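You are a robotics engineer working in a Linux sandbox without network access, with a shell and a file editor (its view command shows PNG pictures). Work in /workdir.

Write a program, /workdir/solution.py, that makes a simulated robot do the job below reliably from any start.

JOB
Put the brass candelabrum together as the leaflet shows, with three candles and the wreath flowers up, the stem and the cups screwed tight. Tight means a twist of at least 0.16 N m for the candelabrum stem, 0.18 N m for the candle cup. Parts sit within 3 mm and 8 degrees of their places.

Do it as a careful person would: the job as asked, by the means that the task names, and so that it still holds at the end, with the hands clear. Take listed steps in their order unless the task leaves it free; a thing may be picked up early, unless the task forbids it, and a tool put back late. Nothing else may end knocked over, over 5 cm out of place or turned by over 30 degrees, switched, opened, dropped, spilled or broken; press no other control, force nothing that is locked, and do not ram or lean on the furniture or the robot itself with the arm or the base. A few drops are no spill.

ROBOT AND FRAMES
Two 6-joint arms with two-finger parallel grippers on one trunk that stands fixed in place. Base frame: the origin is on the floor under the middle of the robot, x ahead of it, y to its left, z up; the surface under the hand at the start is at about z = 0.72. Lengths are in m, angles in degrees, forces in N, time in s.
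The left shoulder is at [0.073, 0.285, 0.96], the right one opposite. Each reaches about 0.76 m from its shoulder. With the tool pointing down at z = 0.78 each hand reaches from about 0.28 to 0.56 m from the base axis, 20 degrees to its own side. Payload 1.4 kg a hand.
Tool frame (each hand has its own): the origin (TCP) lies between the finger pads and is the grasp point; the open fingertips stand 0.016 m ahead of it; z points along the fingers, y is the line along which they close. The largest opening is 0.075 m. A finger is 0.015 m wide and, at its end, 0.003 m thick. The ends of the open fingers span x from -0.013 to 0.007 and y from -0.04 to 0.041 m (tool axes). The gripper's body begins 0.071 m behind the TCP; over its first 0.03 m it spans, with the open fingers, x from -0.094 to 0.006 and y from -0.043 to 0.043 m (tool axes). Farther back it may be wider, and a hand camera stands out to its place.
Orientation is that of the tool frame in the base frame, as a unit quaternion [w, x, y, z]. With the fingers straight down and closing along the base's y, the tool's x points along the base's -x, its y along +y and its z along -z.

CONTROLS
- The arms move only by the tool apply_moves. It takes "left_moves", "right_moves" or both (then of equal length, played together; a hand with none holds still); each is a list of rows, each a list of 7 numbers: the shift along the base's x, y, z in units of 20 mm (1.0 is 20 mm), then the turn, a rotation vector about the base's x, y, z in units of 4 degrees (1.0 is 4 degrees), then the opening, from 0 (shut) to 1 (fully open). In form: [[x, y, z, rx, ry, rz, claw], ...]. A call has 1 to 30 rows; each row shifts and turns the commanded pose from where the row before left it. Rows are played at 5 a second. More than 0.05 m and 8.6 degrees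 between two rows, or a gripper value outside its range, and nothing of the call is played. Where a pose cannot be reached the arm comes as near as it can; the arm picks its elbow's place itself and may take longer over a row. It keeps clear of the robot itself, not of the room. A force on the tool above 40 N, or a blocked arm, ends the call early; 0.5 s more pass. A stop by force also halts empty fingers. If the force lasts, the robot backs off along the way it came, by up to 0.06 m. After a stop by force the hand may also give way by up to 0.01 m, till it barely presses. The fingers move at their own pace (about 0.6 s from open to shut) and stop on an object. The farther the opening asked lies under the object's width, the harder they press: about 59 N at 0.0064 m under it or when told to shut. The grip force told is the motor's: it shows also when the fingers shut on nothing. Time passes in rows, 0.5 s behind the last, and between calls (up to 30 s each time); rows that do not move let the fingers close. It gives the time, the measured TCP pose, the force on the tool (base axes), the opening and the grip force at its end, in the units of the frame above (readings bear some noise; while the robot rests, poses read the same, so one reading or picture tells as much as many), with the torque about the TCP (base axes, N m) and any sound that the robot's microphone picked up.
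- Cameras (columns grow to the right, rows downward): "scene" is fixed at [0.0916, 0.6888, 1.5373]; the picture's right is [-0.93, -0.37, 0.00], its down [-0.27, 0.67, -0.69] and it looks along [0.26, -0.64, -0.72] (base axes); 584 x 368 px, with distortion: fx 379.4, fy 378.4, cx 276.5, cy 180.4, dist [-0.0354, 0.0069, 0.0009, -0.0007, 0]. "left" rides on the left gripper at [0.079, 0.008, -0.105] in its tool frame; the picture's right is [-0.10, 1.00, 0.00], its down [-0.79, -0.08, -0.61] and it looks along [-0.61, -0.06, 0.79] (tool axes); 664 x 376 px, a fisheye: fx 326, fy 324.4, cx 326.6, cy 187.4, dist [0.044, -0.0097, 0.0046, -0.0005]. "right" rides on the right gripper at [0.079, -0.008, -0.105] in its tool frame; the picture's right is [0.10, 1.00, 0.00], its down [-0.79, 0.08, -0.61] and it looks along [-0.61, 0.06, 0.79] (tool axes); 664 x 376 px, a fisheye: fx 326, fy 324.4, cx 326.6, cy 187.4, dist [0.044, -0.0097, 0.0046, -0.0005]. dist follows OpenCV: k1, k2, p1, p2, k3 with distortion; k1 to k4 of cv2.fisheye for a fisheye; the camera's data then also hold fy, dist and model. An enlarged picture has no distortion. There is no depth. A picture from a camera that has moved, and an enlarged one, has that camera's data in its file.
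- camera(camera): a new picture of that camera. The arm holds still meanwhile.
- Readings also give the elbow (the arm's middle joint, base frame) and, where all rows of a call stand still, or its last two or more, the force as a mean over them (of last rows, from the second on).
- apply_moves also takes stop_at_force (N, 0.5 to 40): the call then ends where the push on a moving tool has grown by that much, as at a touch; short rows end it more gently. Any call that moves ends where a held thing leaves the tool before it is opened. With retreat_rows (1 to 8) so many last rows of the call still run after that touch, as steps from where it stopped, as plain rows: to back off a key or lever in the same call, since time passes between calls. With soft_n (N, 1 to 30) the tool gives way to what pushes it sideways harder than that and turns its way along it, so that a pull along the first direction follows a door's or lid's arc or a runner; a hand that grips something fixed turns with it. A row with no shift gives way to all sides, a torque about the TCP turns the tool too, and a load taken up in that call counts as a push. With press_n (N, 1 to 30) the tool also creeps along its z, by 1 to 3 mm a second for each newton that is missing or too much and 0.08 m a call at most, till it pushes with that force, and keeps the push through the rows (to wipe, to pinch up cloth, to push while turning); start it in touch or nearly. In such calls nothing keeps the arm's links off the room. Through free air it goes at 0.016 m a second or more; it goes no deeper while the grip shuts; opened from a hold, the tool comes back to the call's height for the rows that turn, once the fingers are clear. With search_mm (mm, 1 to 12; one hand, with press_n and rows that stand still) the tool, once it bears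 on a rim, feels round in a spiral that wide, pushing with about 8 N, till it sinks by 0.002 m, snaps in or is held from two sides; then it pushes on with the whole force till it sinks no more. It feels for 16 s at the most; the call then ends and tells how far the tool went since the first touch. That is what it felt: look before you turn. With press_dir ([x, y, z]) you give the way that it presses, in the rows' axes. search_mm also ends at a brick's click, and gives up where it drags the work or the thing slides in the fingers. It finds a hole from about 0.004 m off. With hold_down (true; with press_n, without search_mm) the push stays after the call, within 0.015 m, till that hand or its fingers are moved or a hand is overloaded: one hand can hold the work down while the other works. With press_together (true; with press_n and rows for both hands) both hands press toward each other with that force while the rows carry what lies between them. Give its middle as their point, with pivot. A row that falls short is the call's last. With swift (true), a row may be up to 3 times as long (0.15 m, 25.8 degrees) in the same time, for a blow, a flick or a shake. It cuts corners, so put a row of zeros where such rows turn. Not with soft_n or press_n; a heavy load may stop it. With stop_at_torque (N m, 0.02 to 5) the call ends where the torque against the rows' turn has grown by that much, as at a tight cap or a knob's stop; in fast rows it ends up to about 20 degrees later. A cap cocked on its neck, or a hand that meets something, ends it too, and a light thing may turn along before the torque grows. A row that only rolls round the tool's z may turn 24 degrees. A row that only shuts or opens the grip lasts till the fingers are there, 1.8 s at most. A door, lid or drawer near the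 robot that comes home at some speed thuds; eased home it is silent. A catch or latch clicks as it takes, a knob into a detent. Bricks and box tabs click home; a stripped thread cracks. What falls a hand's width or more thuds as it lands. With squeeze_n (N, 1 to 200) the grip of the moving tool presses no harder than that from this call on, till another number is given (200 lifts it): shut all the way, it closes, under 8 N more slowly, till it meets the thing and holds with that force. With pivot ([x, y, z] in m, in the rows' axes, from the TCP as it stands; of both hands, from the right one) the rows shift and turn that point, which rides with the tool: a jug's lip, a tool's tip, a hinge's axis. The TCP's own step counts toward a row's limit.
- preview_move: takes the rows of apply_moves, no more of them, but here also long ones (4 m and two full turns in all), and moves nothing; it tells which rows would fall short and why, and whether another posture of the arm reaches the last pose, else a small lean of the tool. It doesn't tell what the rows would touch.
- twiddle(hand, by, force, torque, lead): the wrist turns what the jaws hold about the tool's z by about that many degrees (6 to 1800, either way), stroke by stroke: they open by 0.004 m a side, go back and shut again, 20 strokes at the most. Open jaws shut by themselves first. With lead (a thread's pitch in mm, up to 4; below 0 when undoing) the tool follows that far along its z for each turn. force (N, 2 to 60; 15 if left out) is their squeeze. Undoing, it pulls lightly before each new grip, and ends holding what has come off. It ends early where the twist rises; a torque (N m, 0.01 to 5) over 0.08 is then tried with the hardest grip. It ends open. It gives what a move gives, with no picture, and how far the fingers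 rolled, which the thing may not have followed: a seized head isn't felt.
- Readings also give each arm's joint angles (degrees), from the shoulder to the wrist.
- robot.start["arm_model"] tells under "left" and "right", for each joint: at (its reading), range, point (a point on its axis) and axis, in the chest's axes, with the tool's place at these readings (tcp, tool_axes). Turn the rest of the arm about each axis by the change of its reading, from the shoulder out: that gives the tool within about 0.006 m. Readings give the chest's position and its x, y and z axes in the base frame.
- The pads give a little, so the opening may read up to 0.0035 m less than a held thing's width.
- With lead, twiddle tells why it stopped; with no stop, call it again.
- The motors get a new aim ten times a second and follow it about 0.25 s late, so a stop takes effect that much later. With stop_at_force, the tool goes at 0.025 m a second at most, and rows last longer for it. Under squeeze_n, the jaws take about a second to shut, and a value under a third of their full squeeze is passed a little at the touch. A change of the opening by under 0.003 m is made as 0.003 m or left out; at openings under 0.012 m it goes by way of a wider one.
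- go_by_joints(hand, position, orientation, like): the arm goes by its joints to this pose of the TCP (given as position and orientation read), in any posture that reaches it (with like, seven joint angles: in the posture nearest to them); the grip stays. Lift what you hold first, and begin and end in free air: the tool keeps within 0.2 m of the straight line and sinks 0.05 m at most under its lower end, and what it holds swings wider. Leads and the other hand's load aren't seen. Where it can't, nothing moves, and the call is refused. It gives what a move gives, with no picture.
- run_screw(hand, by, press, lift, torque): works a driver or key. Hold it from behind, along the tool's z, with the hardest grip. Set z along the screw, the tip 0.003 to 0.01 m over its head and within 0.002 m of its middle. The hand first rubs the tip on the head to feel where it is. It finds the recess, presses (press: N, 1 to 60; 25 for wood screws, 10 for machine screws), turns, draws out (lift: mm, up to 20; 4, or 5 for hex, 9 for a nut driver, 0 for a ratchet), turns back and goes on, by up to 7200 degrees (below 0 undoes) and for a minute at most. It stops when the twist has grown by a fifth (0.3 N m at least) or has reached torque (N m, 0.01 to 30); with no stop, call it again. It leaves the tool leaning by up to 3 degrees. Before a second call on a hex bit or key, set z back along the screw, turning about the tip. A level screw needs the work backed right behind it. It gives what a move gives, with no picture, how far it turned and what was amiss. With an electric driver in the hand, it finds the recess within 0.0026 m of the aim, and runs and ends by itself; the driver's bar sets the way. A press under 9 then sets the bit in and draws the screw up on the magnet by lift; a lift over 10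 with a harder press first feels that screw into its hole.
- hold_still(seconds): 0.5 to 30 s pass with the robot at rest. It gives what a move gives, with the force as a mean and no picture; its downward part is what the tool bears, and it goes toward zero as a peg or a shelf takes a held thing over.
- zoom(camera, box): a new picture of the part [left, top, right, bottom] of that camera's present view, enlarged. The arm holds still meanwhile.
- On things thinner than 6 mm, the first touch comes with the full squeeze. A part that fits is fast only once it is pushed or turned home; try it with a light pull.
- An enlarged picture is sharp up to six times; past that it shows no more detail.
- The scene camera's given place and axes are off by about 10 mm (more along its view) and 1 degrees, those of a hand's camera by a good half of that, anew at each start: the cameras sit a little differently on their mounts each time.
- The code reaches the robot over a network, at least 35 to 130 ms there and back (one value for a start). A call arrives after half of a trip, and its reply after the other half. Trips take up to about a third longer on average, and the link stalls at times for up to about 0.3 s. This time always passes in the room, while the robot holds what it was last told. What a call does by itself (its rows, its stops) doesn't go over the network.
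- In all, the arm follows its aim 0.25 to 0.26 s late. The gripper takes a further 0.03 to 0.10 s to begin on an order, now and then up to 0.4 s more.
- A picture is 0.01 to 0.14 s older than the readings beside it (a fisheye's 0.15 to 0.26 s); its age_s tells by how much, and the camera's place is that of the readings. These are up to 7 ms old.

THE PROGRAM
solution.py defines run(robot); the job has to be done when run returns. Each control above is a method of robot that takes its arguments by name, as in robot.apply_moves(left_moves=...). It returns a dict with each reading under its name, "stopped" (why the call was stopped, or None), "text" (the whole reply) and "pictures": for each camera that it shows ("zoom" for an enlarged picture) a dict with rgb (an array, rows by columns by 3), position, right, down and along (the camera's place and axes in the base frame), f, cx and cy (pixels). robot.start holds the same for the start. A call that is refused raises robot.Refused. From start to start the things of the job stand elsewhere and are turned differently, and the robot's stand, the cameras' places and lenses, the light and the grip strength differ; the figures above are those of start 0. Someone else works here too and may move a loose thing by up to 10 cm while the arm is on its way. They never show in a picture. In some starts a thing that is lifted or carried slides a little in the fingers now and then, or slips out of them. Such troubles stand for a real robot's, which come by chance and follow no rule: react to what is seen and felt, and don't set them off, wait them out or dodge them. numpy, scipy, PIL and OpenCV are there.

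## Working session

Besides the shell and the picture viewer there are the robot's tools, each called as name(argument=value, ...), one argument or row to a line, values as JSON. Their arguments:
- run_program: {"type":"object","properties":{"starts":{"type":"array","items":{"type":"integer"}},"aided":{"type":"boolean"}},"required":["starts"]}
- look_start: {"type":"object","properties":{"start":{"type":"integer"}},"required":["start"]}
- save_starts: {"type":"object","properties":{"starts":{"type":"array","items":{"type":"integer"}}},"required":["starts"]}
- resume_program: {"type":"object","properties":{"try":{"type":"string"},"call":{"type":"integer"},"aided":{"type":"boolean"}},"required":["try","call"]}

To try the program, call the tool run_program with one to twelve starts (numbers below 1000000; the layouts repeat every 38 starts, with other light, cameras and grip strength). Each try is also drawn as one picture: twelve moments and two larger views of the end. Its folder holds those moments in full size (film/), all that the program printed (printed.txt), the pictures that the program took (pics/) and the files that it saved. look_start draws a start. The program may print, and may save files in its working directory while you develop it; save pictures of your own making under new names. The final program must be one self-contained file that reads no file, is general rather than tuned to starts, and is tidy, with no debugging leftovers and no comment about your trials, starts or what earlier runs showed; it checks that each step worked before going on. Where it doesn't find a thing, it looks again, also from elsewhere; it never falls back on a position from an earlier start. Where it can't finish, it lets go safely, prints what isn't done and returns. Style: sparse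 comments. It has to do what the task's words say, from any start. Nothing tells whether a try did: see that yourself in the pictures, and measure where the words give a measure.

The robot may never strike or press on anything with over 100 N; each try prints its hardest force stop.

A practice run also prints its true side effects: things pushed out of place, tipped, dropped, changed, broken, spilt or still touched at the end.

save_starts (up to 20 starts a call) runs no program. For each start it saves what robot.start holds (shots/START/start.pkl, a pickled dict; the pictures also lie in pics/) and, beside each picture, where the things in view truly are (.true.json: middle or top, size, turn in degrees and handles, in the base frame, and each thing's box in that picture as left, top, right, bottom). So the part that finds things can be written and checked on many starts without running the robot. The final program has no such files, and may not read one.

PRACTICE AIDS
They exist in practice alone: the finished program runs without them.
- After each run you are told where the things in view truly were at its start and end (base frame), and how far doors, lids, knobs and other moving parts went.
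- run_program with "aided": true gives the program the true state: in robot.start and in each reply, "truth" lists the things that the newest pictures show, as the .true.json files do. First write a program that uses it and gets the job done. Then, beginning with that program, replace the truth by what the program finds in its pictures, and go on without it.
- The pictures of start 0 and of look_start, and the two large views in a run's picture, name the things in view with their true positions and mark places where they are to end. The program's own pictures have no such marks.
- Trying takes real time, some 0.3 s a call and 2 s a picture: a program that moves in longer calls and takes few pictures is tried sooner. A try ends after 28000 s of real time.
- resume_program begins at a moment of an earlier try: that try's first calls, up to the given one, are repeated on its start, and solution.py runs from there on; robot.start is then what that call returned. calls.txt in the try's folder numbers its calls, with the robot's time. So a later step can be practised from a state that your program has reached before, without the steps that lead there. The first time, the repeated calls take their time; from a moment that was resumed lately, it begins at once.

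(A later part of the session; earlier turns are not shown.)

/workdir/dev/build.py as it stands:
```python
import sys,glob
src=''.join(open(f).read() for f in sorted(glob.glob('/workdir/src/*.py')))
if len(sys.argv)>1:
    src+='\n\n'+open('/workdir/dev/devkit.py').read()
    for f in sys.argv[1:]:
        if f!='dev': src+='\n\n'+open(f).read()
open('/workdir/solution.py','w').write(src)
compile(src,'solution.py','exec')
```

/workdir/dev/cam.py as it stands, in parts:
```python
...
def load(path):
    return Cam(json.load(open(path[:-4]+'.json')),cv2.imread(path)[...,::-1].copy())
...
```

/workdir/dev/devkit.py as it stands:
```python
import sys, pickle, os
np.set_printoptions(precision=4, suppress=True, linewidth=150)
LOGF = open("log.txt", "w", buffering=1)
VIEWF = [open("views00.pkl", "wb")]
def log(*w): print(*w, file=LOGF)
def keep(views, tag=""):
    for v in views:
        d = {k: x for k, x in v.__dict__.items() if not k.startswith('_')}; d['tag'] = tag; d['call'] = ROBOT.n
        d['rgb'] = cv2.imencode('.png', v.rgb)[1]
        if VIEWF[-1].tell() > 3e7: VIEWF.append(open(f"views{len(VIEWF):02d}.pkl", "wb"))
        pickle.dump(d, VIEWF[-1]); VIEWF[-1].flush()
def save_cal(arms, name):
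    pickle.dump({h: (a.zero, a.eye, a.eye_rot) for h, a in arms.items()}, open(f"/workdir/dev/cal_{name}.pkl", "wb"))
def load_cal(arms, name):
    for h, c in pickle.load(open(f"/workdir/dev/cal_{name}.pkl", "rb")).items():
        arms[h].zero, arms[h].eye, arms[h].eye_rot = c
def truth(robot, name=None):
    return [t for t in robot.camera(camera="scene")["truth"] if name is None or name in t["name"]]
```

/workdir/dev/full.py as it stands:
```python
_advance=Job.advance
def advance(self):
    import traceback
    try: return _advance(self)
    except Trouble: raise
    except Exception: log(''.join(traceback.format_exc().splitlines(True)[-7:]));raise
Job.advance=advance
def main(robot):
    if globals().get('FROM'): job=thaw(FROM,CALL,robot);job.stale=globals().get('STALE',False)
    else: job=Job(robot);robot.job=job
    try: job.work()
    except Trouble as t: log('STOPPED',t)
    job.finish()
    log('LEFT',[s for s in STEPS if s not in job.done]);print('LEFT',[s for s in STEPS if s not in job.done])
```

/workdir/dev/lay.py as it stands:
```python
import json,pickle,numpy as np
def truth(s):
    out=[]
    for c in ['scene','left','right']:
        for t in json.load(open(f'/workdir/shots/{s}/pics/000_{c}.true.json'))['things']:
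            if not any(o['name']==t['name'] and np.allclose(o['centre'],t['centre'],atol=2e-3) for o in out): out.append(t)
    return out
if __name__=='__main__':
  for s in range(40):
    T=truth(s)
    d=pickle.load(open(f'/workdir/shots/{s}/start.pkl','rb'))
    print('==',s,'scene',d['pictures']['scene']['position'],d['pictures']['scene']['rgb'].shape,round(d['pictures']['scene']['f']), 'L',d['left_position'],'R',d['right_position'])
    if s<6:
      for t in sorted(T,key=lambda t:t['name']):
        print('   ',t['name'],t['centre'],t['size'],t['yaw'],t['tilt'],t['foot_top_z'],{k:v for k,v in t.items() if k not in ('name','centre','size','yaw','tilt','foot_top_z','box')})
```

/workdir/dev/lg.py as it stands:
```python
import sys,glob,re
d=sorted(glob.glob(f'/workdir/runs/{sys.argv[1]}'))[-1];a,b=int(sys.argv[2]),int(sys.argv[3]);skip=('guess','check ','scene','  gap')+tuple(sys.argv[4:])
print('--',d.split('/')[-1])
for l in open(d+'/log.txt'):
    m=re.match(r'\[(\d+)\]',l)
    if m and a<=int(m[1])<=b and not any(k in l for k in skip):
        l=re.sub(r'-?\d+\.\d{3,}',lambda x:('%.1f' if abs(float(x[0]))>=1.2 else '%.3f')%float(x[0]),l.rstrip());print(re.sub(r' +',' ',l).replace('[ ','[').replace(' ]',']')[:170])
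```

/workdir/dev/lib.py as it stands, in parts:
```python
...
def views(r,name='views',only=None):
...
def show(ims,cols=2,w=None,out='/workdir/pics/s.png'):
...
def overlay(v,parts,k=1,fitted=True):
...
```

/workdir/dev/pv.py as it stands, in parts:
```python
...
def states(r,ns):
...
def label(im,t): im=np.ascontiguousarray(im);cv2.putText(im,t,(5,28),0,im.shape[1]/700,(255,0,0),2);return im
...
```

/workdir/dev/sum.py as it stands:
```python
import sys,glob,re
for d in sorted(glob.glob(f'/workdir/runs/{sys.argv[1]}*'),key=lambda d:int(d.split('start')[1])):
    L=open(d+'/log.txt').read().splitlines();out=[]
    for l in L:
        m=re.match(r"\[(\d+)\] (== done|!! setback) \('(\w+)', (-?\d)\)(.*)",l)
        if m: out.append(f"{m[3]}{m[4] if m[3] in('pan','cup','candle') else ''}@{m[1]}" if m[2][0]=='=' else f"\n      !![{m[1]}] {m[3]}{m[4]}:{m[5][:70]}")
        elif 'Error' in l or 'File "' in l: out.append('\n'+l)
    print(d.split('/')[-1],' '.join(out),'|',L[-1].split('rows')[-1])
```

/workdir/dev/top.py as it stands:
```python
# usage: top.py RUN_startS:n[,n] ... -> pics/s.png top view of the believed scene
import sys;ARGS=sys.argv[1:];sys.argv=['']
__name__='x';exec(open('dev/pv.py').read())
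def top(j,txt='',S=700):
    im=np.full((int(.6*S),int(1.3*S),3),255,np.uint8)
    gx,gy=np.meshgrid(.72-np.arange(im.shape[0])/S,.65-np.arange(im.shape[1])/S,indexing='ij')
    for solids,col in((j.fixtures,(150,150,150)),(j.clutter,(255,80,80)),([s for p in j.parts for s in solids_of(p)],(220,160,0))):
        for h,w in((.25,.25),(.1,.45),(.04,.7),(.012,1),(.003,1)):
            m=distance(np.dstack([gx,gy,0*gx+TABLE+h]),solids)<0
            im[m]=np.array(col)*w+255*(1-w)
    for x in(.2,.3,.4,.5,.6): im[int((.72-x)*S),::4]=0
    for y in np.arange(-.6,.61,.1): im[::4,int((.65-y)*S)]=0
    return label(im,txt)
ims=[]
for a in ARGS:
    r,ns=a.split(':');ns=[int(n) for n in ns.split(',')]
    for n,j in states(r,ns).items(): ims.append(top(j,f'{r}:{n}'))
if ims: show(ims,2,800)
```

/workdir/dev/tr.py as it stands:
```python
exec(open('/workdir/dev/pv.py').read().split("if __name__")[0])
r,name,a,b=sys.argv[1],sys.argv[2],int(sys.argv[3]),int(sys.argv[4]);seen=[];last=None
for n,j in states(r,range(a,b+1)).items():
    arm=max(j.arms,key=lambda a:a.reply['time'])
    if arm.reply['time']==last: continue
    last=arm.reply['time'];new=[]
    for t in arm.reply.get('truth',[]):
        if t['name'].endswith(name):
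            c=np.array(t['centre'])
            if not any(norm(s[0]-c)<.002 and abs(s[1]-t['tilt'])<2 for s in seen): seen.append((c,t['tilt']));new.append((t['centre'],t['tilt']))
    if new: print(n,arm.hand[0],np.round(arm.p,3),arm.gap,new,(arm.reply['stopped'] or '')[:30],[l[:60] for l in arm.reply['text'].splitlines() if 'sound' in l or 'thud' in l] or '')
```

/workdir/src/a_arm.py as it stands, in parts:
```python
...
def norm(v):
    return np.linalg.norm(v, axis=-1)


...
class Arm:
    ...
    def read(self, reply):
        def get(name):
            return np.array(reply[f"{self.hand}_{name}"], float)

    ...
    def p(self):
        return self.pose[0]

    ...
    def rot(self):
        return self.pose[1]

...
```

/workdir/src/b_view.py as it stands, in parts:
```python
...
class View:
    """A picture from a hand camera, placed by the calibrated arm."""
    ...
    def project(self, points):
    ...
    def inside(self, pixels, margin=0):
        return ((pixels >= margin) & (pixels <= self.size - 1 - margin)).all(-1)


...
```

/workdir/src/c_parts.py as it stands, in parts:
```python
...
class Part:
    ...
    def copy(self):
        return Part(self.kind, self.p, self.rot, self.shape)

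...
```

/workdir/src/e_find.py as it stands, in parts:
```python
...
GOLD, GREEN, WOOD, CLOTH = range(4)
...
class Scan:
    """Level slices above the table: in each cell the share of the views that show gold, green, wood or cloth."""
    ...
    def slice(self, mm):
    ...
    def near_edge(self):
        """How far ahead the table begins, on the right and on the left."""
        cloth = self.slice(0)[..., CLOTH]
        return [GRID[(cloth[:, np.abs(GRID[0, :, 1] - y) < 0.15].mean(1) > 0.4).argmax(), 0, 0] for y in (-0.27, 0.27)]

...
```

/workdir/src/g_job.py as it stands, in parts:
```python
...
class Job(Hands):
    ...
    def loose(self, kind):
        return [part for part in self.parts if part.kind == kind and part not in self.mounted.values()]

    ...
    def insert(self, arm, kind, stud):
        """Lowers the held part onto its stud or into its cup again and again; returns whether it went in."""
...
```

```bash
cd /workdir; timeout 100 python3 dev/lg.py 066_start55 930 1300 measure watch | cut -c1-200 | head -50;  timeout 100 python3 dev/tr.py 066_start55 "candle cup" 935 1260 | cut -c1-160 | head -20
```

```text
-- 066_start55
[936] push cup left [0.421 -0.133 0.735] [0.450 -0.123 0.735] [0.54 0.11 -0.84]
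[1001] candelabrum 0.75 [-1.4 0.795 0.328]
[1001] restage cup -1 [np.float64(6.25)] right (array([0.297, 0.142, 0.735]), array([0.811, -0.585, 0.]))
[1005] poses [0.] [(array([-0.95, -0.33, 0.]), np.float64(0.735))]
[1011] poses [0.92 0.36] [(array([-0.94, -0.33, 0.01]), np.float64(0.733)), (array([0.94, 0.35, 0.]), np.float64(0.732))]
[1011] refine cup 3 0.92 [0.423 1.143 -1.2] [-0.94 -0.33 0.01]
[1013] pick cup right [0.941 1.063 2.4] tilt 105.0 [-0.022 -0. -0.001]
[1014] pick cup right [0.99 0.913 2.5] tilt 105.0 [-0.022 -0. -0.001]
[1015] pick cup right [0.906 0.873 2.2] tilt 105.0 [-0.022 -0. -0.001]
[1016] pick cup right [0.917 0.862 2.2] tilt 105.0 [-0.022 -0. -0.001]
[1025] plan cup -1 [np.float64(0.64)] left (array([0.421, -0.143, 0.821]), array([0., 0., 1.]))
[1030] poses [0.96] [(array([0.82, -0.58, -0.]), np.float64(0.736))]
[1030] refine cup 1 0.96 [-1.6 -3.9 1.7] [0.82 -0.58 -0.]
[1031] pick cup left [-0.666 1.045 0.722] tilt 65.0 [0.021 -0. 0.011]
[1041] sits pan [-0.304 0.341 0.190] 0.7
[1045] peck [0. 0.] [1.8 -3.1 -0.2] [-0.5 0.4 1.8]
[1050] peck [0.6 -1.] [0.5 -0.1 -4.5] [0.3 0.6 1.6]
[1053] down [0.7 -0.1 -4.4] [-1.1 3.8 -0.9]
[1056] == done ('cup', -1)
[1060] LEFT []
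[1060] wall {'zoom': (12, 11), 'camera': (27, 23), 'apply_moves': (87, 176)} rows 891 compute 39
935 l [ 0.323 -0.003  0.899] 0.0434 [([0.32, 0.003, 0.834], 0), ([0.422, -0.131, 0.734], 90), ([0.371, -0.069, 0.858], 0)]  
940 l [ 0.418 -0.137  0.739] 0.0 [([0.438, -0.126, 0.734], 89)]  
1017 r [ 0.436 -0.132  0.74 ] 0.0284 [([0.439, -0.128, 0.734], 90)]  
1019 r [ 0.438 -0.132  0.778] 0.0284 [([0.44, -0.128, 0.773], 91)]  
1020 r [0.312 0.13  0.776] 0.0284 [([0.307, 0.133, 0.767], 88)]  
1021 r [0.313 0.129 0.748] 0.0284 [([0.308, 0.132, 0.739], 88)]  
1022 r [0.315 0.135 0.742] 0.0284 [([0.311, 0.138, 0.734], 89)]  
1023 r [0.316 0.137 0.743] 0.0284 [([0.312, 0.14, 0.735], 89)]  
1024 r [0.316 0.137 0.743] 0.0392 [([0.309, 0.135, 0.734], 90)]  
1034 l [0.318 0.128 0.777] 0.0278 [([0.311, 0.135, 0.774], 90)]  
1035 l [ 0.419 -0.144  0.868] 0.0278 [([0.421, -0.141, 0.864], 0)]  
1037 l [ 0.419 -0.143  0.857] 0.0278 [([0.42, -0.14, 0.852], 1)]  
1038 l [ 0.419 -0.142  0.856] 0.0276 [([0.42, -0.139, 0.85], 1)]  
1042 l [ 0.42  -0.146  0.852] 0.0276 [([0.422, -0.142, 0.846], 1)]  
1043 l [ 0.421 -0.147  0.847] 0.0276 [([0.423, -0.144, 0.842], 2)]  
1046 l [ 0.422 -0.149  0.857] 0.0276 [([0.423, -0.145, 0.851], 2)]  
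1047 l [ 0.419 -0.144  0.853] 0.0276 [([0.421, -0.14, 0.847], 1)]  
1048 l [ 0.419 -0.144  0.843] 0.0276 [([0.421, -0.141, 0.838], 0)]  
```

```bash
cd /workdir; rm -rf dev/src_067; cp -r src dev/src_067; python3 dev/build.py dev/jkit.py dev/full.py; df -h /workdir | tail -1
```

```text
/dev/vda        252G  7.4G   74G  10% /
```

run_program(
  starts=[22,23,24,25,26,27],
  aided=true,
)

```text
start 22: the program ran to its end; ended at 1663 s after 817 calls; force stops 0; side effects: none; picture: runs/067_start22/film.png
truly, at the start (base frame, m): candelabrum foot middle [0.339, 0.138, 0.738], turned 3.0 degrees; box wreath middle [0.323, 0.32, 0.73], turned 102.0 degrees; cross arm middle [0.452, 0.488, 0.771], turned -24.0 degrees; drip pan middle [0.446, 0.01, 0.726], turned -55.0 degrees; table candle middle [0.549, -0.025, 0.783], turned -94.0 degrees; drip pan middle [0.423, -0.193, 0.726], turned 73.0 degrees; table candle middle [0.545, -0.1, 0.783], turned -94.0 degrees; drip pan middle [0.329, -0.319, 0.73], turned 171.0 degrees; table candle middle [0.54, -0.174, 0.783], turned -94.0 degrees; candelabrum stem middle [0.459, 0.222, 0.734], turned -110.0 degrees; candle cup middle [0.316, -0.014, 0.734], turned -151.0 degrees; candle cup middle [0.29, -0.09, 0.734], turned 27.0 degrees; candle cup middle [0.454, -0.352, 0.734], turned -135.0 degrees; drip pan board middle [0.36, -0.195, 0.731], turned -90.0 degrees; candle block middle [0.545, -0.1, 0.733], turned -94.0 degrees; rattle leaflet middle [0.721, -0.16, 0.853], turned 90.0 degrees
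truly, at the end (base frame, m): candelabrum foot middle [0.359, 0.069, 0.738], turned 3.0 degrees; box wreath middle [0.358, 0.07, 0.736], turned 112.0 degrees; cross arm middle [0.359, 0.068, 0.806], turned -69.0 degrees; drip pan middle [0.328, 0.151, 0.819], turned -115.0 degrees; table candle middle [0.359, 0.069, 0.911], turned -75.0 degrees; drip pan middle [0.39, -0.015, 0.819], turned 93.0 degrees; table candle middle [0.39, -0.014, 0.887], turned -68.0 degrees; drip pan middle [0.359, 0.069, 0.843], turned 167.0 degrees; table candle middle [0.328, 0.15, 0.887], turned -50.0 degrees; candelabrum stem middle [0.359, 0.069, 0.796], turned 49.0 degrees; candle cup middle [0.39, -0.014, 0.834], turned -84.0 degrees; candle cup middle [0.359, 0.069, 0.858], turned 26.0 degrees; candle cup middle [0.328, 0.151, 0.834], turned -136.0 degrees; fork middle [0.196, -0.551, 0.766], turned 0.0 degrees; grooved post middle [0.37, 0.62, 0.784], turned 0.0 degrees; branch stand middle [0.45, 0.487, 0.759], turned -114.0 degrees
LEFT []

start 23: the program ran to its end; ended at 1485 s after 679 calls; force stops 0; side effects: none; picture: runs/067_start23/film.png
truly, at the start (base frame, m): candelabrum foot middle [0.444, -0.078, 0.738], turned 119.0 degrees; box wreath middle [0.387, 0.191, 0.73], turned -6.0 degrees; cross arm middle [0.399, 0.355, 0.771], turned -1.0 degrees; drip pan middle [0.307, -0.176, 0.726], turned -72.0 degrees; table candle middle [0.574, -0.21, 0.783], turned -93.0 degrees; drip pan middle [0.436, -0.219, 0.726], turned -176.0 degrees; table candle middle [0.57, -0.285, 0.783], turned -93.0 degrees; drip pan middle [0.372, -0.33, 0.734], turned 37.0 degrees; table candle middle [0.566, -0.36, 0.783], turned -93.0 degrees; candelabrum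 stem middle [0.527, 0.143, 0.734], turned 160.0 degrees; candle cup middle [0.581, 0.064, 0.734], turned 160.0 degrees; candle cup middle [0.282, -0.256, 0.734], turned -19.0 degrees; candle cup middle [0.464, -0.388, 0.734], turned 57.0 degrees; drip pan board middle [0.36, -0.295, 0.731], turned -90.0 degrees; candle block middle [0.57, -0.285, 0.733], turned -93.0 degrees; rattle leaflet middle [0.721, -0.26, 0.853], turned 90.0 degrees
truly, at the end (base frame, m): candelabrum foot middle [0.362, -0.02, 0.738], turned 120.0 degrees; box wreath middle [0.363, -0.02, 0.736], turned 11.0 degrees; cross arm middle [0.362, -0.02, 0.806], turned -70.0 degrees; drip pan middle [0.393, -0.101, 0.819], turned -13.0 degrees; table candle middle [0.331, 0.062, 0.888], turned -43.0 degrees; drip pan middle [0.331, 0.062, 0.819], turned -155.0 degrees; table candle middle [0.393, -0.102, 0.888], turned -64.0 degrees; drip pan middle [0.363, -0.02, 0.843], turned 162.0 degrees; table candle middle [0.362, -0.02, 0.912], turned -32.0 degrees; candelabrum stem middle [0.362, -0.02, 0.796], turned 53.0 degrees; candle cup middle [0.362, -0.02, 0.858], turned 105.0 degrees; candle cup middle [0.331, 0.063, 0.834], turned 41.0 degrees; candle cup middle [0.393, -0.102, 0.834], turned -69.0 degrees; grooved post middle [0.37, 0.52, 0.784], turned 0.0 degrees; drip pan board middle [0.36, -0.295, 0.731], turned -90.0 degrees; grooved post middle [0.37, 0.58, 0.784], turned 90.0 degrees
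LEFT []

start 24: the program ran to its end; ended at 1580 s after 741 calls; force stops 0; side effects: none; picture: runs/067_start24/film.png
truly, at the start (base frame, m): candelabrum foot middle [0.503, 0.13, 0.738], turned 179.0 degrees; box wreath middle [0.43, 0.31, 0.73], turned -105.0 degrees; cross arm middle [0.489, 0.524, 0.771], turned -31.0 degrees; drip pan middle [0.412, -0.005, 0.726], turned -72.0 degrees; table candle middle [0.509, -0.039, 0.783], turned -86.0 degrees; drip pan middle [0.443, -0.322, 0.726], turned -62.0 degrees; table candle middle [0.514, -0.114, 0.783], turned -86.0 degrees; drip pan middle [0.36, -0.2, 0.734], turned 119.0 degrees; table candle middle [0.518, -0.189, 0.783], turned -86.0 degrees; candelabrum stem middle [0.33, 0.176, 0.734], turned 7.0 degrees; candle cup middle [0.266, -0.222, 0.734], turned 142.0 degrees; candle cup middle [0.544, -0.257, 0.734], turned 30.0 degrees; candle cup middle [0.293, -0.08, 0.734], turned 140.0 degrees; fork middle [0.196, -0.501, 0.766], turned 0.0 degrees; soup plate middle [0.238, -0.698, 0.784], turned -109.0 degrees; glass charger plate middle [0.24, -0.7, 0.77], turned -50.0 degrees
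truly, at the end (base frame, m): candelabrum foot middle [0.318, 0.063, 0.738], turned -171.0 degrees; box wreath middle [0.319, 0.064, 0.736], turned -158.0 degrees; cross arm middle [0.318, 0.063, 0.806], turned -81.0 degrees; drip pan middle [0.305, 0.15, 0.819], turned -32.0 degrees; table candle middle [0.318, 0.063, 0.911], turned -56.0 degrees; drip pan middle [0.333, -0.024, 0.819], turned -24.0 degrees; table candle middle [0.332, -0.024, 0.887], turned -57.0 degrees; drip pan middle [0.318, 0.062, 0.843], turned -180.0 degrees; table candle middle [0.305, 0.15, 0.888], turned -43.0 degrees; candelabrum stem middle [0.318, 0.063, 0.796], turned 88.0 degrees; candle cup middle [0.318, 0.063, 0.858], turned -133.0 degrees; candle cup middle [0.305, 0.15, 0.834], turned 54.0 degrees; candle cup middle [0.332, -0.024, 0.834], turned -101.0 degrees; fork middle [0.196, -0.501, 0.766], turned 0.0 degrees; soup plate middle [0.238, -0.698, 0.784], turned -109.0 degrees; grooved post middle [0.37, 0.67, 0.784], turned 0.0 degrees
LEFT []

start 25: the program ran to its end; ended at 1557 s after 717 calls; force stops 0; side effects: none; picture: runs/067_start25/film.png
truly, at the start (base frame, m): candelabrum foot middle [0.401, -0.046, 0.738], turned 134.0 degrees; box wreath middle [0.403, 0.177, 0.73], turned 75.0 degrees; cross arm middle [0.43, 0.359, 0.771], turned -16.0 degrees; drip pan middle [0.332, -0.297, 0.726], turned -148.0 degrees; table candle middle [0.608, -0.245, 0.783], turned -100.0 degrees; drip pan middle [0.483, -0.292, 0.726], turned -88.0 degrees; table candle middle [0.595, -0.319, 0.783], turned -100.0 degrees; drip pan middle [0.34, -0.198, 0.726], turned 19.0 degrees; table candle middle [0.581, -0.392, 0.783], turned -100.0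 degrees; candelabrum stem middle [0.581, 0.092, 0.734], turned -177.0 degrees; candle cup middle [0.602, -0.104, 0.734], turned 1.0 degrees; candle cup middle [0.343, -0.445, 0.734], turned -66.0 degrees; candle cup middle [0.546, -0.164, 0.734], turned 123.0 degrees; drip pan board middle [0.41, -0.295, 0.731], turned -90.0 degrees; candle block middle [0.595, -0.319, 0.733], turned -100.0 degrees; branch stand middle [0.43, 0.359, 0.759], turned -106.0 degrees
truly, at the end (base frame, m): candelabrum foot middle [0.355, -0.036, 0.738], turned 124.0 degrees; box wreath middle [0.356, -0.036, 0.736], turned 91.0 degrees; cross arm middle [0.355, -0.036, 0.806], turned -71.0 degrees; drip pan middle [0.384, -0.118, 0.819], turned -117.0 degrees; table candle middle [0.355, -0.036, 0.911], turned -59.0 degrees; drip pan middle [0.326, 0.048, 0.819], turned -40.0 degrees; table candle middle [0.384, -0.119, 0.888], turned -71.0 degrees; drip pan middle [0.355, -0.036, 0.843], turned 89.0 degrees; table candle middle [0.326, 0.047, 0.888], turned -40.0 degrees; candelabrum stem middle [0.355, -0.036, 0.796], turned 51.0 degrees; candle cup middle [0.326, 0.048, 0.834], turned 150.0 degrees; candle cup middle [0.384, -0.119, 0.834], turned -67.0 degrees; candle cup middle [0.355, -0.036, 0.858], turned 126.0 degrees; grooved post middle [0.42, 0.52, 0.784], turned 0.0 degrees; branch stand middle [0.428, 0.358, 0.759], turned -106.0 degrees; grooved post middle [0.42, 0.58, 0.784], turned 90.0 degrees
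LEFT []

start 26: the program ran to its end; ended at 1630 s after 772 calls; force stops 0; side effects: none; picture: runs/067_start26/film.png
truly, at the start (base frame, m): candelabrum foot middle [0.352, -0.1, 0.738], turned 110.0 degrees; box wreath middle [0.334, 0.106, 0.73], turned -51.0 degrees; cross arm middle [0.351, 0.303, 0.771], turned 17.0 degrees; drip pan middle [0.221, -0.217, 0.726], turned 92.0 degrees; table candle middle [0.526, -0.288, 0.783], turned -92.0 degrees; drip pan middle [0.516, -0.173, 0.726], turned -65.0 degrees; table candle middle [0.524, -0.363, 0.783], turned -92.0 degrees; drip pan middle [0.415, -0.418, 0.726], turned 72.0 degrees; table candle middle [0.521, -0.438, 0.783], turned -92.0 degrees; candelabrum stem middle [0.486, 0.142, 0.734], turned -121.0 degrees; candle cup middle [0.234, -0.454, 0.734], turned -70.0 degrees; candle cup middle [0.537, -0.083, 0.734], turned 1.0 degrees; candle cup middle [0.384, -0.222, 0.734], turned -128.0 degrees; drip pan board middle [0.31, -0.345, 0.731], turned -90.0 degrees; candle block middle [0.524, -0.363, 0.733], turned -92.0 degrees; branch stand middle [0.351, 0.303, 0.759], turned -73.0 degrees
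truly, at the end (base frame, m): candelabrum foot middle [0.326, -0.052, 0.738], turned 109.0 degrees; box wreath middle [0.326, -0.053, 0.736], turned -42.0 degrees; cross arm middle [0.326, -0.052, 0.806], turned -95.0 degrees; drip pan middle [0.327, -0.052, 0.843], turned 66.0 degrees; table candle middle [0.526, -0.288, 0.783], turned -92.0 degrees; drip pan middle [0.333, 0.035, 0.819], turned -28.0 degrees; table candle middle [0.524, -0.363, 0.783], turned -92.0 degrees; drip pan middle [0.32, -0.139, 0.819], turned 158.0 degrees; table candle middle [0.521, -0.438, 0.783], turned -92.0 degrees; candelabrum stem middle [0.326, -0.052, 0.796], turned -40.0 degrees; candle cup middle [0.319, -0.14, 0.834], turned -98.0 degrees; candle cup middle [0.602, -0.07, 0.735], turned -84.0 degrees; candle cup middle [0.326, -0.052, 0.858], turned -121.0 degrees; grooved post middle [0.32, 0.47, 0.784], turned 0.0 degrees; grooved post middle [0.32, 0.53, 0.784], turned 90.0 degrees; drip pan board middle [0.31, -0.345, 0.731], turned -90.0 degrees
LEFT [('cup', -1), ('candle', 1), ('candle', -1), ('candle', 0)]

start 27: the program ran to its end; ended at 1535 s after 725 calls; force stops 0; side effects: none; picture: runs/067_start27/film.png
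truly, at the start (base frame, m): candelabrum foot middle [0.508, 0.12, 0.738], turned 90.0 degrees; box wreath middle [0.332, 0.262, 0.73], turned 146.0 degrees; cross arm middle [0.462, 0.497, 0.771], turned -7.0 degrees; drip pan middle [0.269, -0.173, 0.726], turned 104.0 degrees; table candle middle [0.521, -0.069, 0.783], turned -96.0 degrees; drip pan middle [0.266, 0.014, 0.726], turned 63.0 degrees; table candle middle [0.514, -0.143, 0.783], turned -96.0 degrees; drip pan middle [0.426, -0.026, 0.726], turned -153.0 degrees; table candle middle [0.506, -0.218, 0.783], turned -96.0 degrees; candelabrum stem middle [0.345, 0.457, 0.734], turned -123.0 degrees; candle cup middle [0.488, 0.25, 0.734], turned 100.0 degrees; candle cup middle [0.575, 0.016, 0.734], turned 31.0 degrees; candle cup middle [0.432, -0.308, 0.734], turned -94.0 degrees; drip pan board middle [0.36, -0.145, 0.731], turned -90.0 degrees; candle block middle [0.514, -0.143, 0.733], turned -96.0 degrees; rattle leaflet middle [0.721, -0.11, 0.853], turned 90.0 degrees
truly, at the end (base frame, m): candelabrum foot middle [0.356, 0.055, 0.738], turned 111.0 degrees; box wreath middle [0.357, 0.055, 0.736], turned 158.0 degrees; cross arm middle [0.356, 0.055, 0.806], turned -82.0 degrees; drip pan middle [0.369, -0.032, 0.819], turned 77.0 degrees; table candle middle [0.356, 0.055, 0.911], turned -77.0 degrees; drip pan middle [0.357, 0.055, 0.843], turned -24.0 degrees; table candle middle [0.344, 0.142, 0.888], turned -52.0 degrees; drip pan middle [0.343, 0.142, 0.819], turned 148.0 degrees; table candle middle [0.369, -0.033, 0.887], turned -66.0 degrees; candelabrum stem middle [0.356, 0.055, 0.796], turned 51.0 degrees; candle cup middle [0.356, 0.055, 0.858], turned 96.0 degrees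; candle cup middle [0.369, -0.032, 0.834], turned -71.0 degrees; candle cup middle [0.343, 0.142, 0.834], turned -131.0 degrees; fork middle [0.196, -0.501, 0.766], turned 0.0 degrees; branch stand middle [0.46, 0.497, 0.759], turned -97.0 degrees; soup plate middle [0.238, -0.697, 0.784], turned -109.0 degrees
LEFT []
```

```bash
cd /workdir; timeout 100 python3 dev/sum.py 067 | cut -c1-220
```

```text
067_start22 foot@82 stem@197 wreath@235 cross@267 pan1@393 pan-1@419 pan0@445 cup0@523 cup1@608 cup-1@671 candle1@700 candle-1@778 candle0@804 |  5094 compute 121
067_start23 foot@75 stem@158 wreath@181 cross@214 pan1@243 pan-1@298 pan0@342 cup0@424 cup1@505 cup-1@578 candle1@606 candle-1@640 candle0@666 |  4588 compute 137
067_start24 
      !![76] foot0: the foot slipped out foot@165 stem@254 wreath@274 cross@316 pan1@343 pan-1@372 pan0@403 cup0@492 cup1@574 cup-1@646 candle1@671 candle-1@697 candle0@723 |  5103 compute 127
067_start25 foot@83 
      !![86] stem0: the cup is not where it was stem@239 wreath@263 cross@291 pan1@318 pan-1@345 pan0@372 cup0@440 cup1@549 cup-1@616 candle1@646 candle-1@678 candle0@704 |  4960 compute 135
067_start26 foot@82 
      !![85] stem0: the cup is not where it was stem@231 wreath@256 cross@298 pan1@324 pan-1@350 pan0@390 cup0@461 cup1@527 
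      !![527] cup-1: neither hand can bring a cup to its place 
      !![588] cup-1: neither hand can bring a cup to its place 
      !![650] cup-1: neither hand can bring a cup to its place 
      !![708] cup-1: neither hand can bring a cup to its place 
      !![770] cup-1: neither hand can bring a cup to its place |  5332 compute 192
067_start27 foot@75 stem@213 wreath@238 cross@268 pan1@296 pan-1@325 pan0@356 cup0@459 cup1@521 cup-1@603 candle1@654 candle-1@686 candle0@712 |  4760 compute 110
```

```bash
cd /workdir; timeout 200 python3 dev/t49.py '067_start*' 2>&1 | cut -c1-170 | head -30; cat > /tmp/a.py <<'E'
import sys;sys.argv=['']
exec(open('dev/top.py').read())
r='067_start26';j=states(r,[588])[588];print(j.edge,j.wall,j.flanks)
V=views(r,only=lambda d:d.get('call')==588)
c=j.loose('cup')[0];print(c.middle,c.axis)
V=sorted([v for v in V if v.inside(v.project(c.middle),30)],key=lambda v:norm(v.p-c.middle))
show([top(j,r)]+[overlay(v,[c]) for v in V[:9:3]],2,800)
E
timeout 100 python3 /tmp/a.py
```

```text
067_start25 85 candle cup [[0.546, -0.164, 0.734]] -> [ 0.466 -0.118  0.735] 90 hand [ 0.55 -0.15  0.78]
067_start26 84 candle cup [[0.537, -0.083, 0.734]] -> [ 0.602 -0.07   0.735] 90 hand [ 0.53 -0.09  0.78]
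067_start27 441 drip pan [[0.369, -0.032, 0.819], [0.343, 0.142, 0.819]] -> [ 0.414 -0.011  0.819] 0 hand [0.35 0.06 0.87]
067_start27 441 drip pan [[0.369, -0.032, 0.819], [0.343, 0.142, 0.819]] -> [0.297 0.12  0.819] 0 hand [0.35 0.06 0.87]
067_start27 444 drip pan [[0.414, -0.011, 0.819], [0.297, 0.12, 0.819]] -> [ 0.396 -0.023  0.819] 0 hand [0.35 0.06 0.87]
067_start27 444 drip pan [[0.414, -0.011, 0.819], [0.297, 0.12, 0.819]] -> [0.316 0.133 0.819] 0 hand [0.35 0.06 0.87]
067_start27 448 drip pan [[0.396, -0.023, 0.819], [0.316, 0.133, 0.819]] -> [ 0.379 -0.03   0.819] 0 hand [0.35 0.06 0.87]
067_start27 448 drip pan [[0.396, -0.023, 0.819], [0.316, 0.133, 0.819]] -> [0.333 0.14  0.819] 0 hand [0.35 0.06 0.87]
067_start27 453 drip pan [[0.379, -0.03, 0.819], [0.333, 0.14, 0.819]] -> [ 0.369 -0.032  0.819] 0 hand [0.35 0.06 0.88]
067_start27 453 drip pan [[0.379, -0.03, 0.819], [0.333, 0.14, 0.819]] -> [0.343 0.142 0.819] 0 hand [0.35 0.06 0.88]
0.17200000000000004 0.547 [np.float64(-0.4562108003373214), np.float64(0.29570803680803726)]
[ 0.597  -0.0817  0.7343] [-0.9965 -0.0839 -0.0001]
```

View /workdir/pics/s.png

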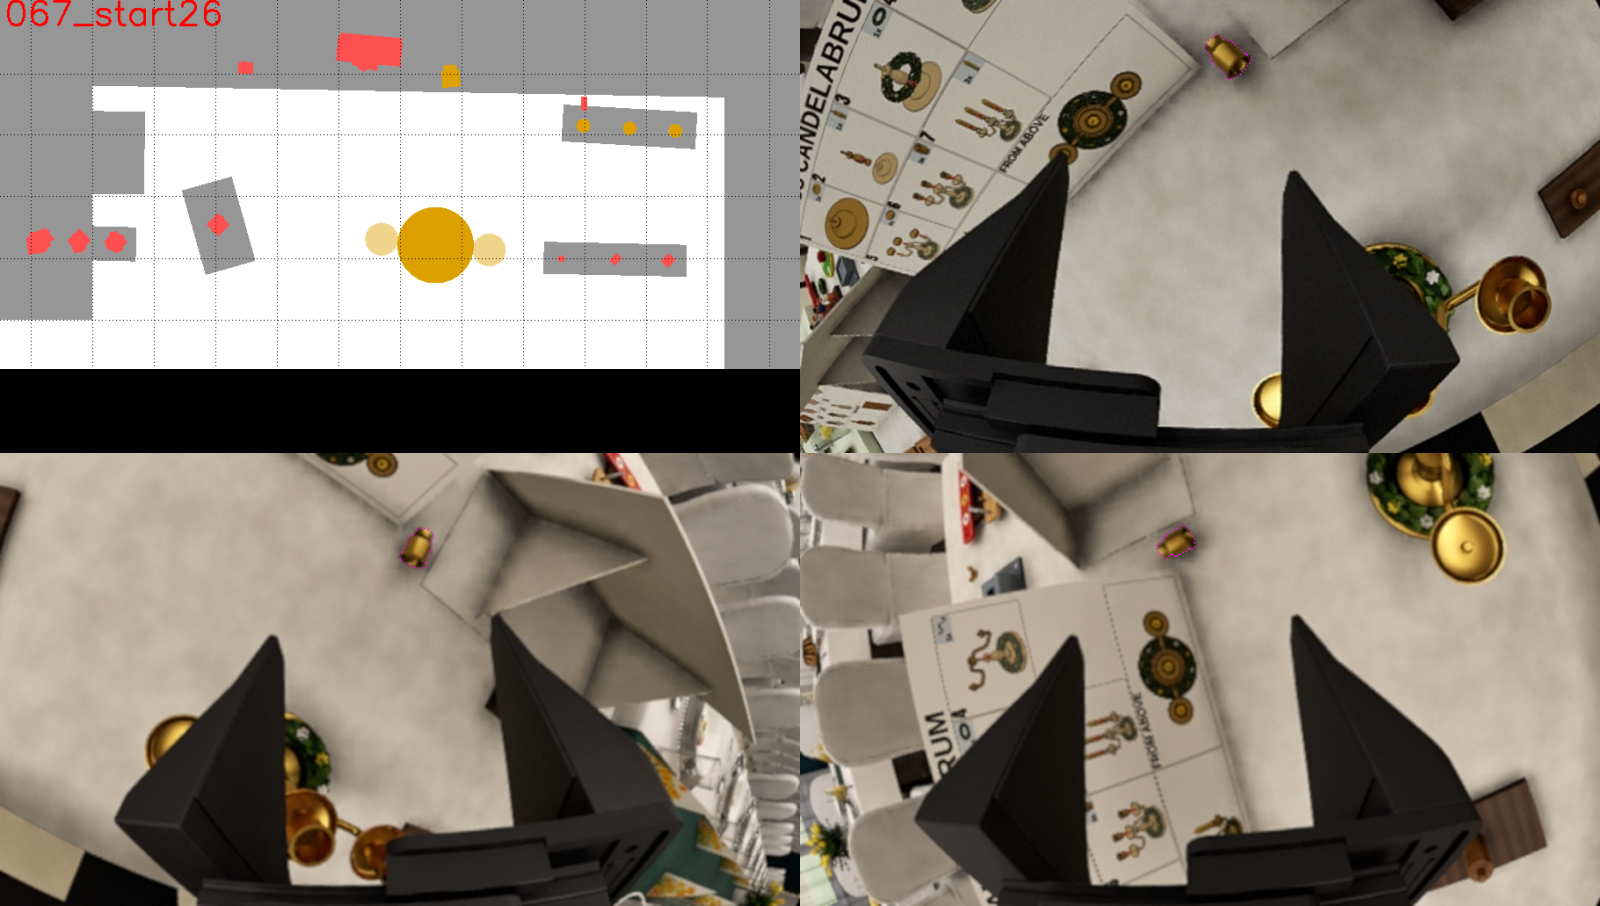

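```bash
cd /workdir; python3 - <<'E'
import sys; sys.path.insert(0,'/workdir/dev')
from lay import *
for s in (26,23,22,0,1,2,3,4,5,6):
    print(s,[(t['name'][:9],t['centre'],t['size'],t['yaw']) for t in truth(s) if 'leaflet' in t['name']])
E
cat > /tmp/a.py <<'E'
import sys;sys.argv=['']
exec(open('dev/top.py').read())
r='067_start26';j=states(r,[588])[588]
V=views(r,only=lambda d:d.get('call')==588)
c=np.array([.65,-.2,.78])
V=sorted([v for v in V if v.inside(v.project(c),60)],key=lambda v:norm(v.p-c))
ims=[]
for v in V[:8]:
    im=v.rgb.copy()
    ims.append(label(im,str(np.round(v.p,2))))
pickle.dump([v.__dict__ for v in V[:8]],open('/tmp/V.pkl','wb'))
show(ims[:6],2,664)
E
timeout 100 python3 /tmp/a.py
```

```text
26 []
23 [('rattle le', [0.721, -0.26, 0.853], [0.42, 0.193, 0.265], 90.0)]
22 [('rattle le', [0.721, -0.16, 0.853], [0.42, 0.193, 0.265], 90.0)]
0 [('rattle le', [0.671, -0.21, 0.853], [0.42, 0.193, 0.265], 90.0)]
1 [('rattle le', [0.671, -0.26, 0.853], [0.42, 0.193, 0.265], 90.0)]
2 []
3 []
4 [('candelabr', [0.659, 0.312, 0.853], [0.42, 0.193, 0.265], -89.0)]
5 []
6 [('candelabr', [0.7, 0.35, 0.853], [0.42, 0.193, 0.265], -79.0)]
```

View /workdir/pics/s.png

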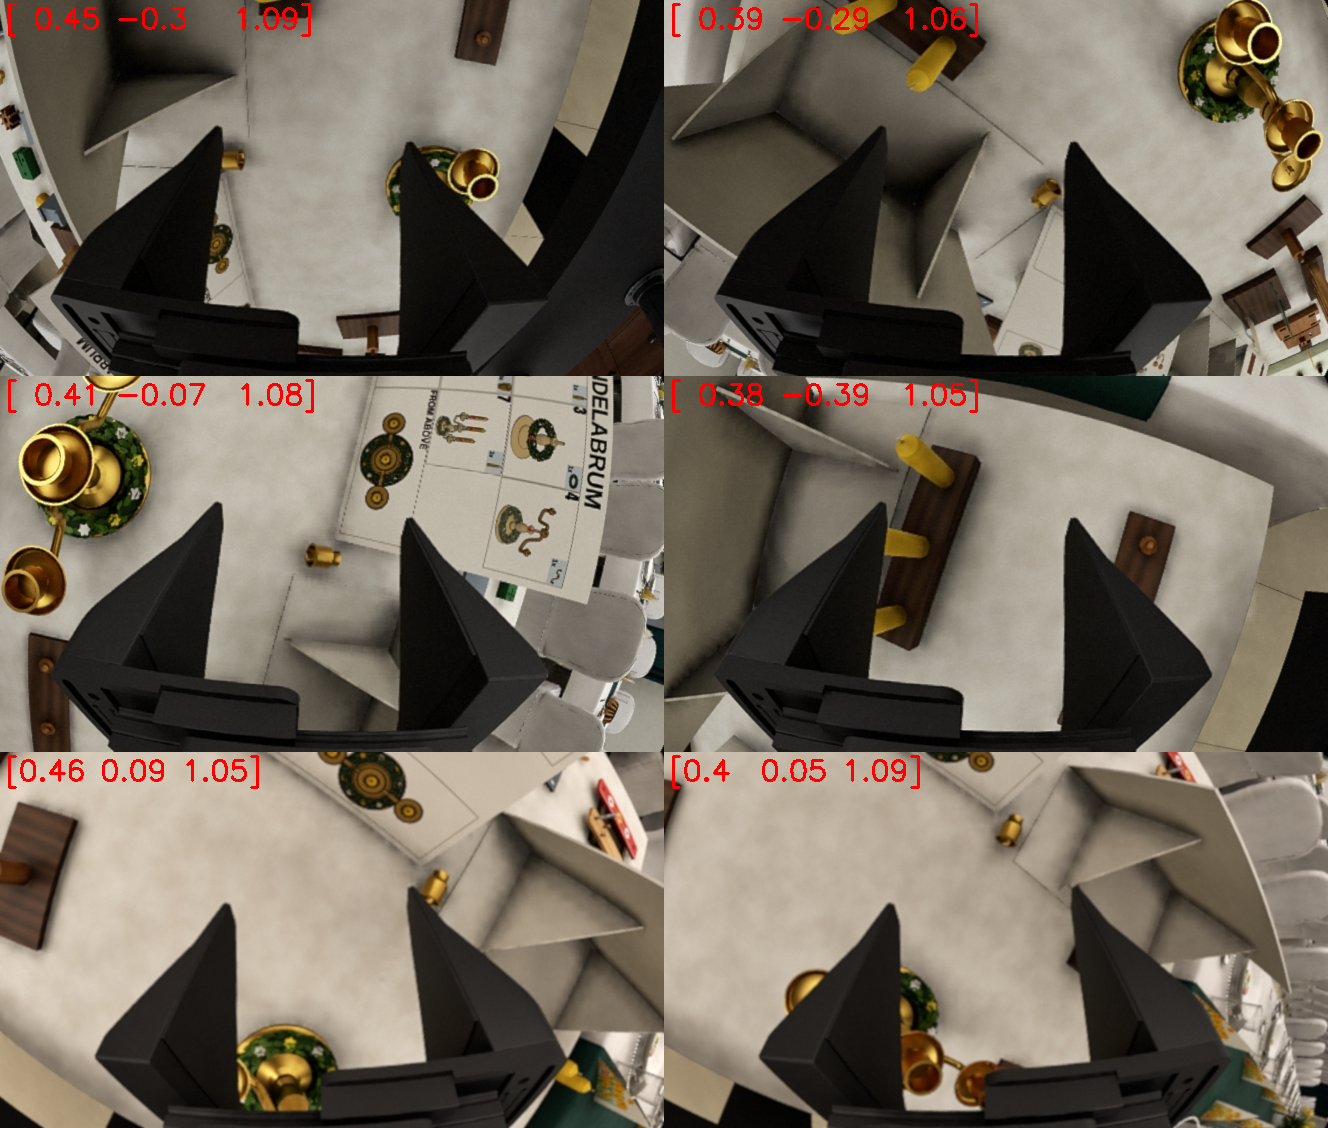

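```bash
cd /workdir; cat > /tmp/a.py <<'E'
import sys;sys.argv=['']
exec(open('dev/top.py').read())
V=[]
for d in pickle.load(open('/tmp/V.pkl','rb')): v=View.__new__(View);v.__dict__.update(d);V.append(v)
def tri(obs,z=None):
    f=lambda p:np.r_[np.concatenate([V[k].project(p)-uv for k,uv in obs.items()]),0 if z is None else 1e4*(p[2]-z)]
    r=optimize.least_squares(f,[.6,-.2,.75]);return r.x,np.abs(r.fun).max()
print('apex',tri({0:(85,153),1:(255,297),4:(643,176),5:(538,87)}))
print('foot',tri({0:(237,75),1:(323,133),2:(286,263),5:(398,138)}))
print('base corner',tri({2:(292,198),5:(350,108)}))
print('panel bottom',tri({5:(407,14),4:(503,62)},.722))
print('panel top',tri({5:(557,38)},.985))
print('strut rear',tri({1:(250,205),5:(442,60),4:(532,102)},.722))
print('apex2',tri({1:(8,138),5:(588,198),3:(52,10)}))
print('table corner',tri({3:(610,110)},.72))
j=states('067_start26',[588])[588]
for s in j.fixtures: print(s.centre,s.half,np.round(s.rot[:,0],2))
E
timeout 100 python3 /tmp/a.py
```

```text
apex (array([ 0.6389, -0.1966,  0.9253]), np.float64(1.1119455438056036))
foot (array([ 0.5787, -0.1962,  0.726 ]), np.float64(1.3707796468807487))
base corner (array([ 0.5701, -0.1124,  0.7186]), np.float64(1.2112305780549377))
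panel bottom (array([ 0.7612, -0.1214,  0.722 ]), np.float64(1.173915472281891))
panel top (array([ 0.6163, -0.1173,  0.985 ]), np.float64(2.842170943040401e-14))
strut rear (array([ 0.7521, -0.2055,  0.722 ]), np.float64(6.180966980168876))
apex2 (array([ 0.6349, -0.4497,  0.9232]), np.float64(2.2941265744941575))
table corner (array([ 0.1535, -0.5498,  0.72  ]), np.float64(2.2737367544323206e-13))
[0.6788 0.1719 0.85  ] [0.007  0.2304 0.165 ] [ 0.87  0.02 -0.5 ]
[0.355  0.2957 0.7604] [0.012 0.012 0.038] [ 1.  0. -0.]
[ 0.2991 -0.3489  0.724 ] [0.1162 0.026  0.004 ] [0.02 1.   0.  ]
[0.3538 0.2954 0.726 ] [0.0713 0.0421 0.006 ] [0.96 0.27 0.  ]
[0.3266 0.5544 0.785 ] [0.125  0.0278 0.065 ] [0.03 1.   0.  ]
[0.4735 0.5297 0.785 ] [0.1139 0.0673 0.065 ] [0.02 1.   0.  ]
[ 0.5144 -0.3721  0.733 ] [0.1089 0.0299 0.013 ] [0.06 1.   0.  ]
[ 0.7719 -0.0143  0.72  ] [0.2   1.    0.012] [ 1.   -0.02  0.  ]
[ 0.7949 -0.0147  0.85  ] [0.2  1.   0.14] [ 1.   -0.02  0.  ]
[ 0.5    -0.8262  0.74  ] [0.4   0.3   0.035] [1. 0. 0.]
[0.5  0.8  0.78] [0.3  0.3  0.07] [1. 0. 0.]
```

```bash
cd /workdir; cat > /tmp/a.py <<'E'
import sys;sys.argv=['']
exec(open('dev/top.py').read())
out={}
for d in sorted(glob.glob('runs/06[0-7]_start*')):
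    r=d[5:]
    if r[:3] in('065','066'): continue
    try:
        V=views(r,'views00',only=lambda d:d.get('tag')=='survey');H=pickle.load(open(d+'/hidden.pkl','rb'))
        if not V: continue
        s=Scan(V,H);out[r]=(np.float16(s.slice(0)[...,CLOTH]),s.near_edge())
    except Exception as e: print(r,e)
pickle.dump(out,open('/tmp/cloth.pkl','wb'));print(len(out))
show([label(np.dstack([np.uint8(c[::-1,::-1][:,280:]*255)]*3),r) for r,(c,e) in list(out.items())[::2]],5,380)
E
timeout 500 python3 /tmp/a.py
```

```text
36
```

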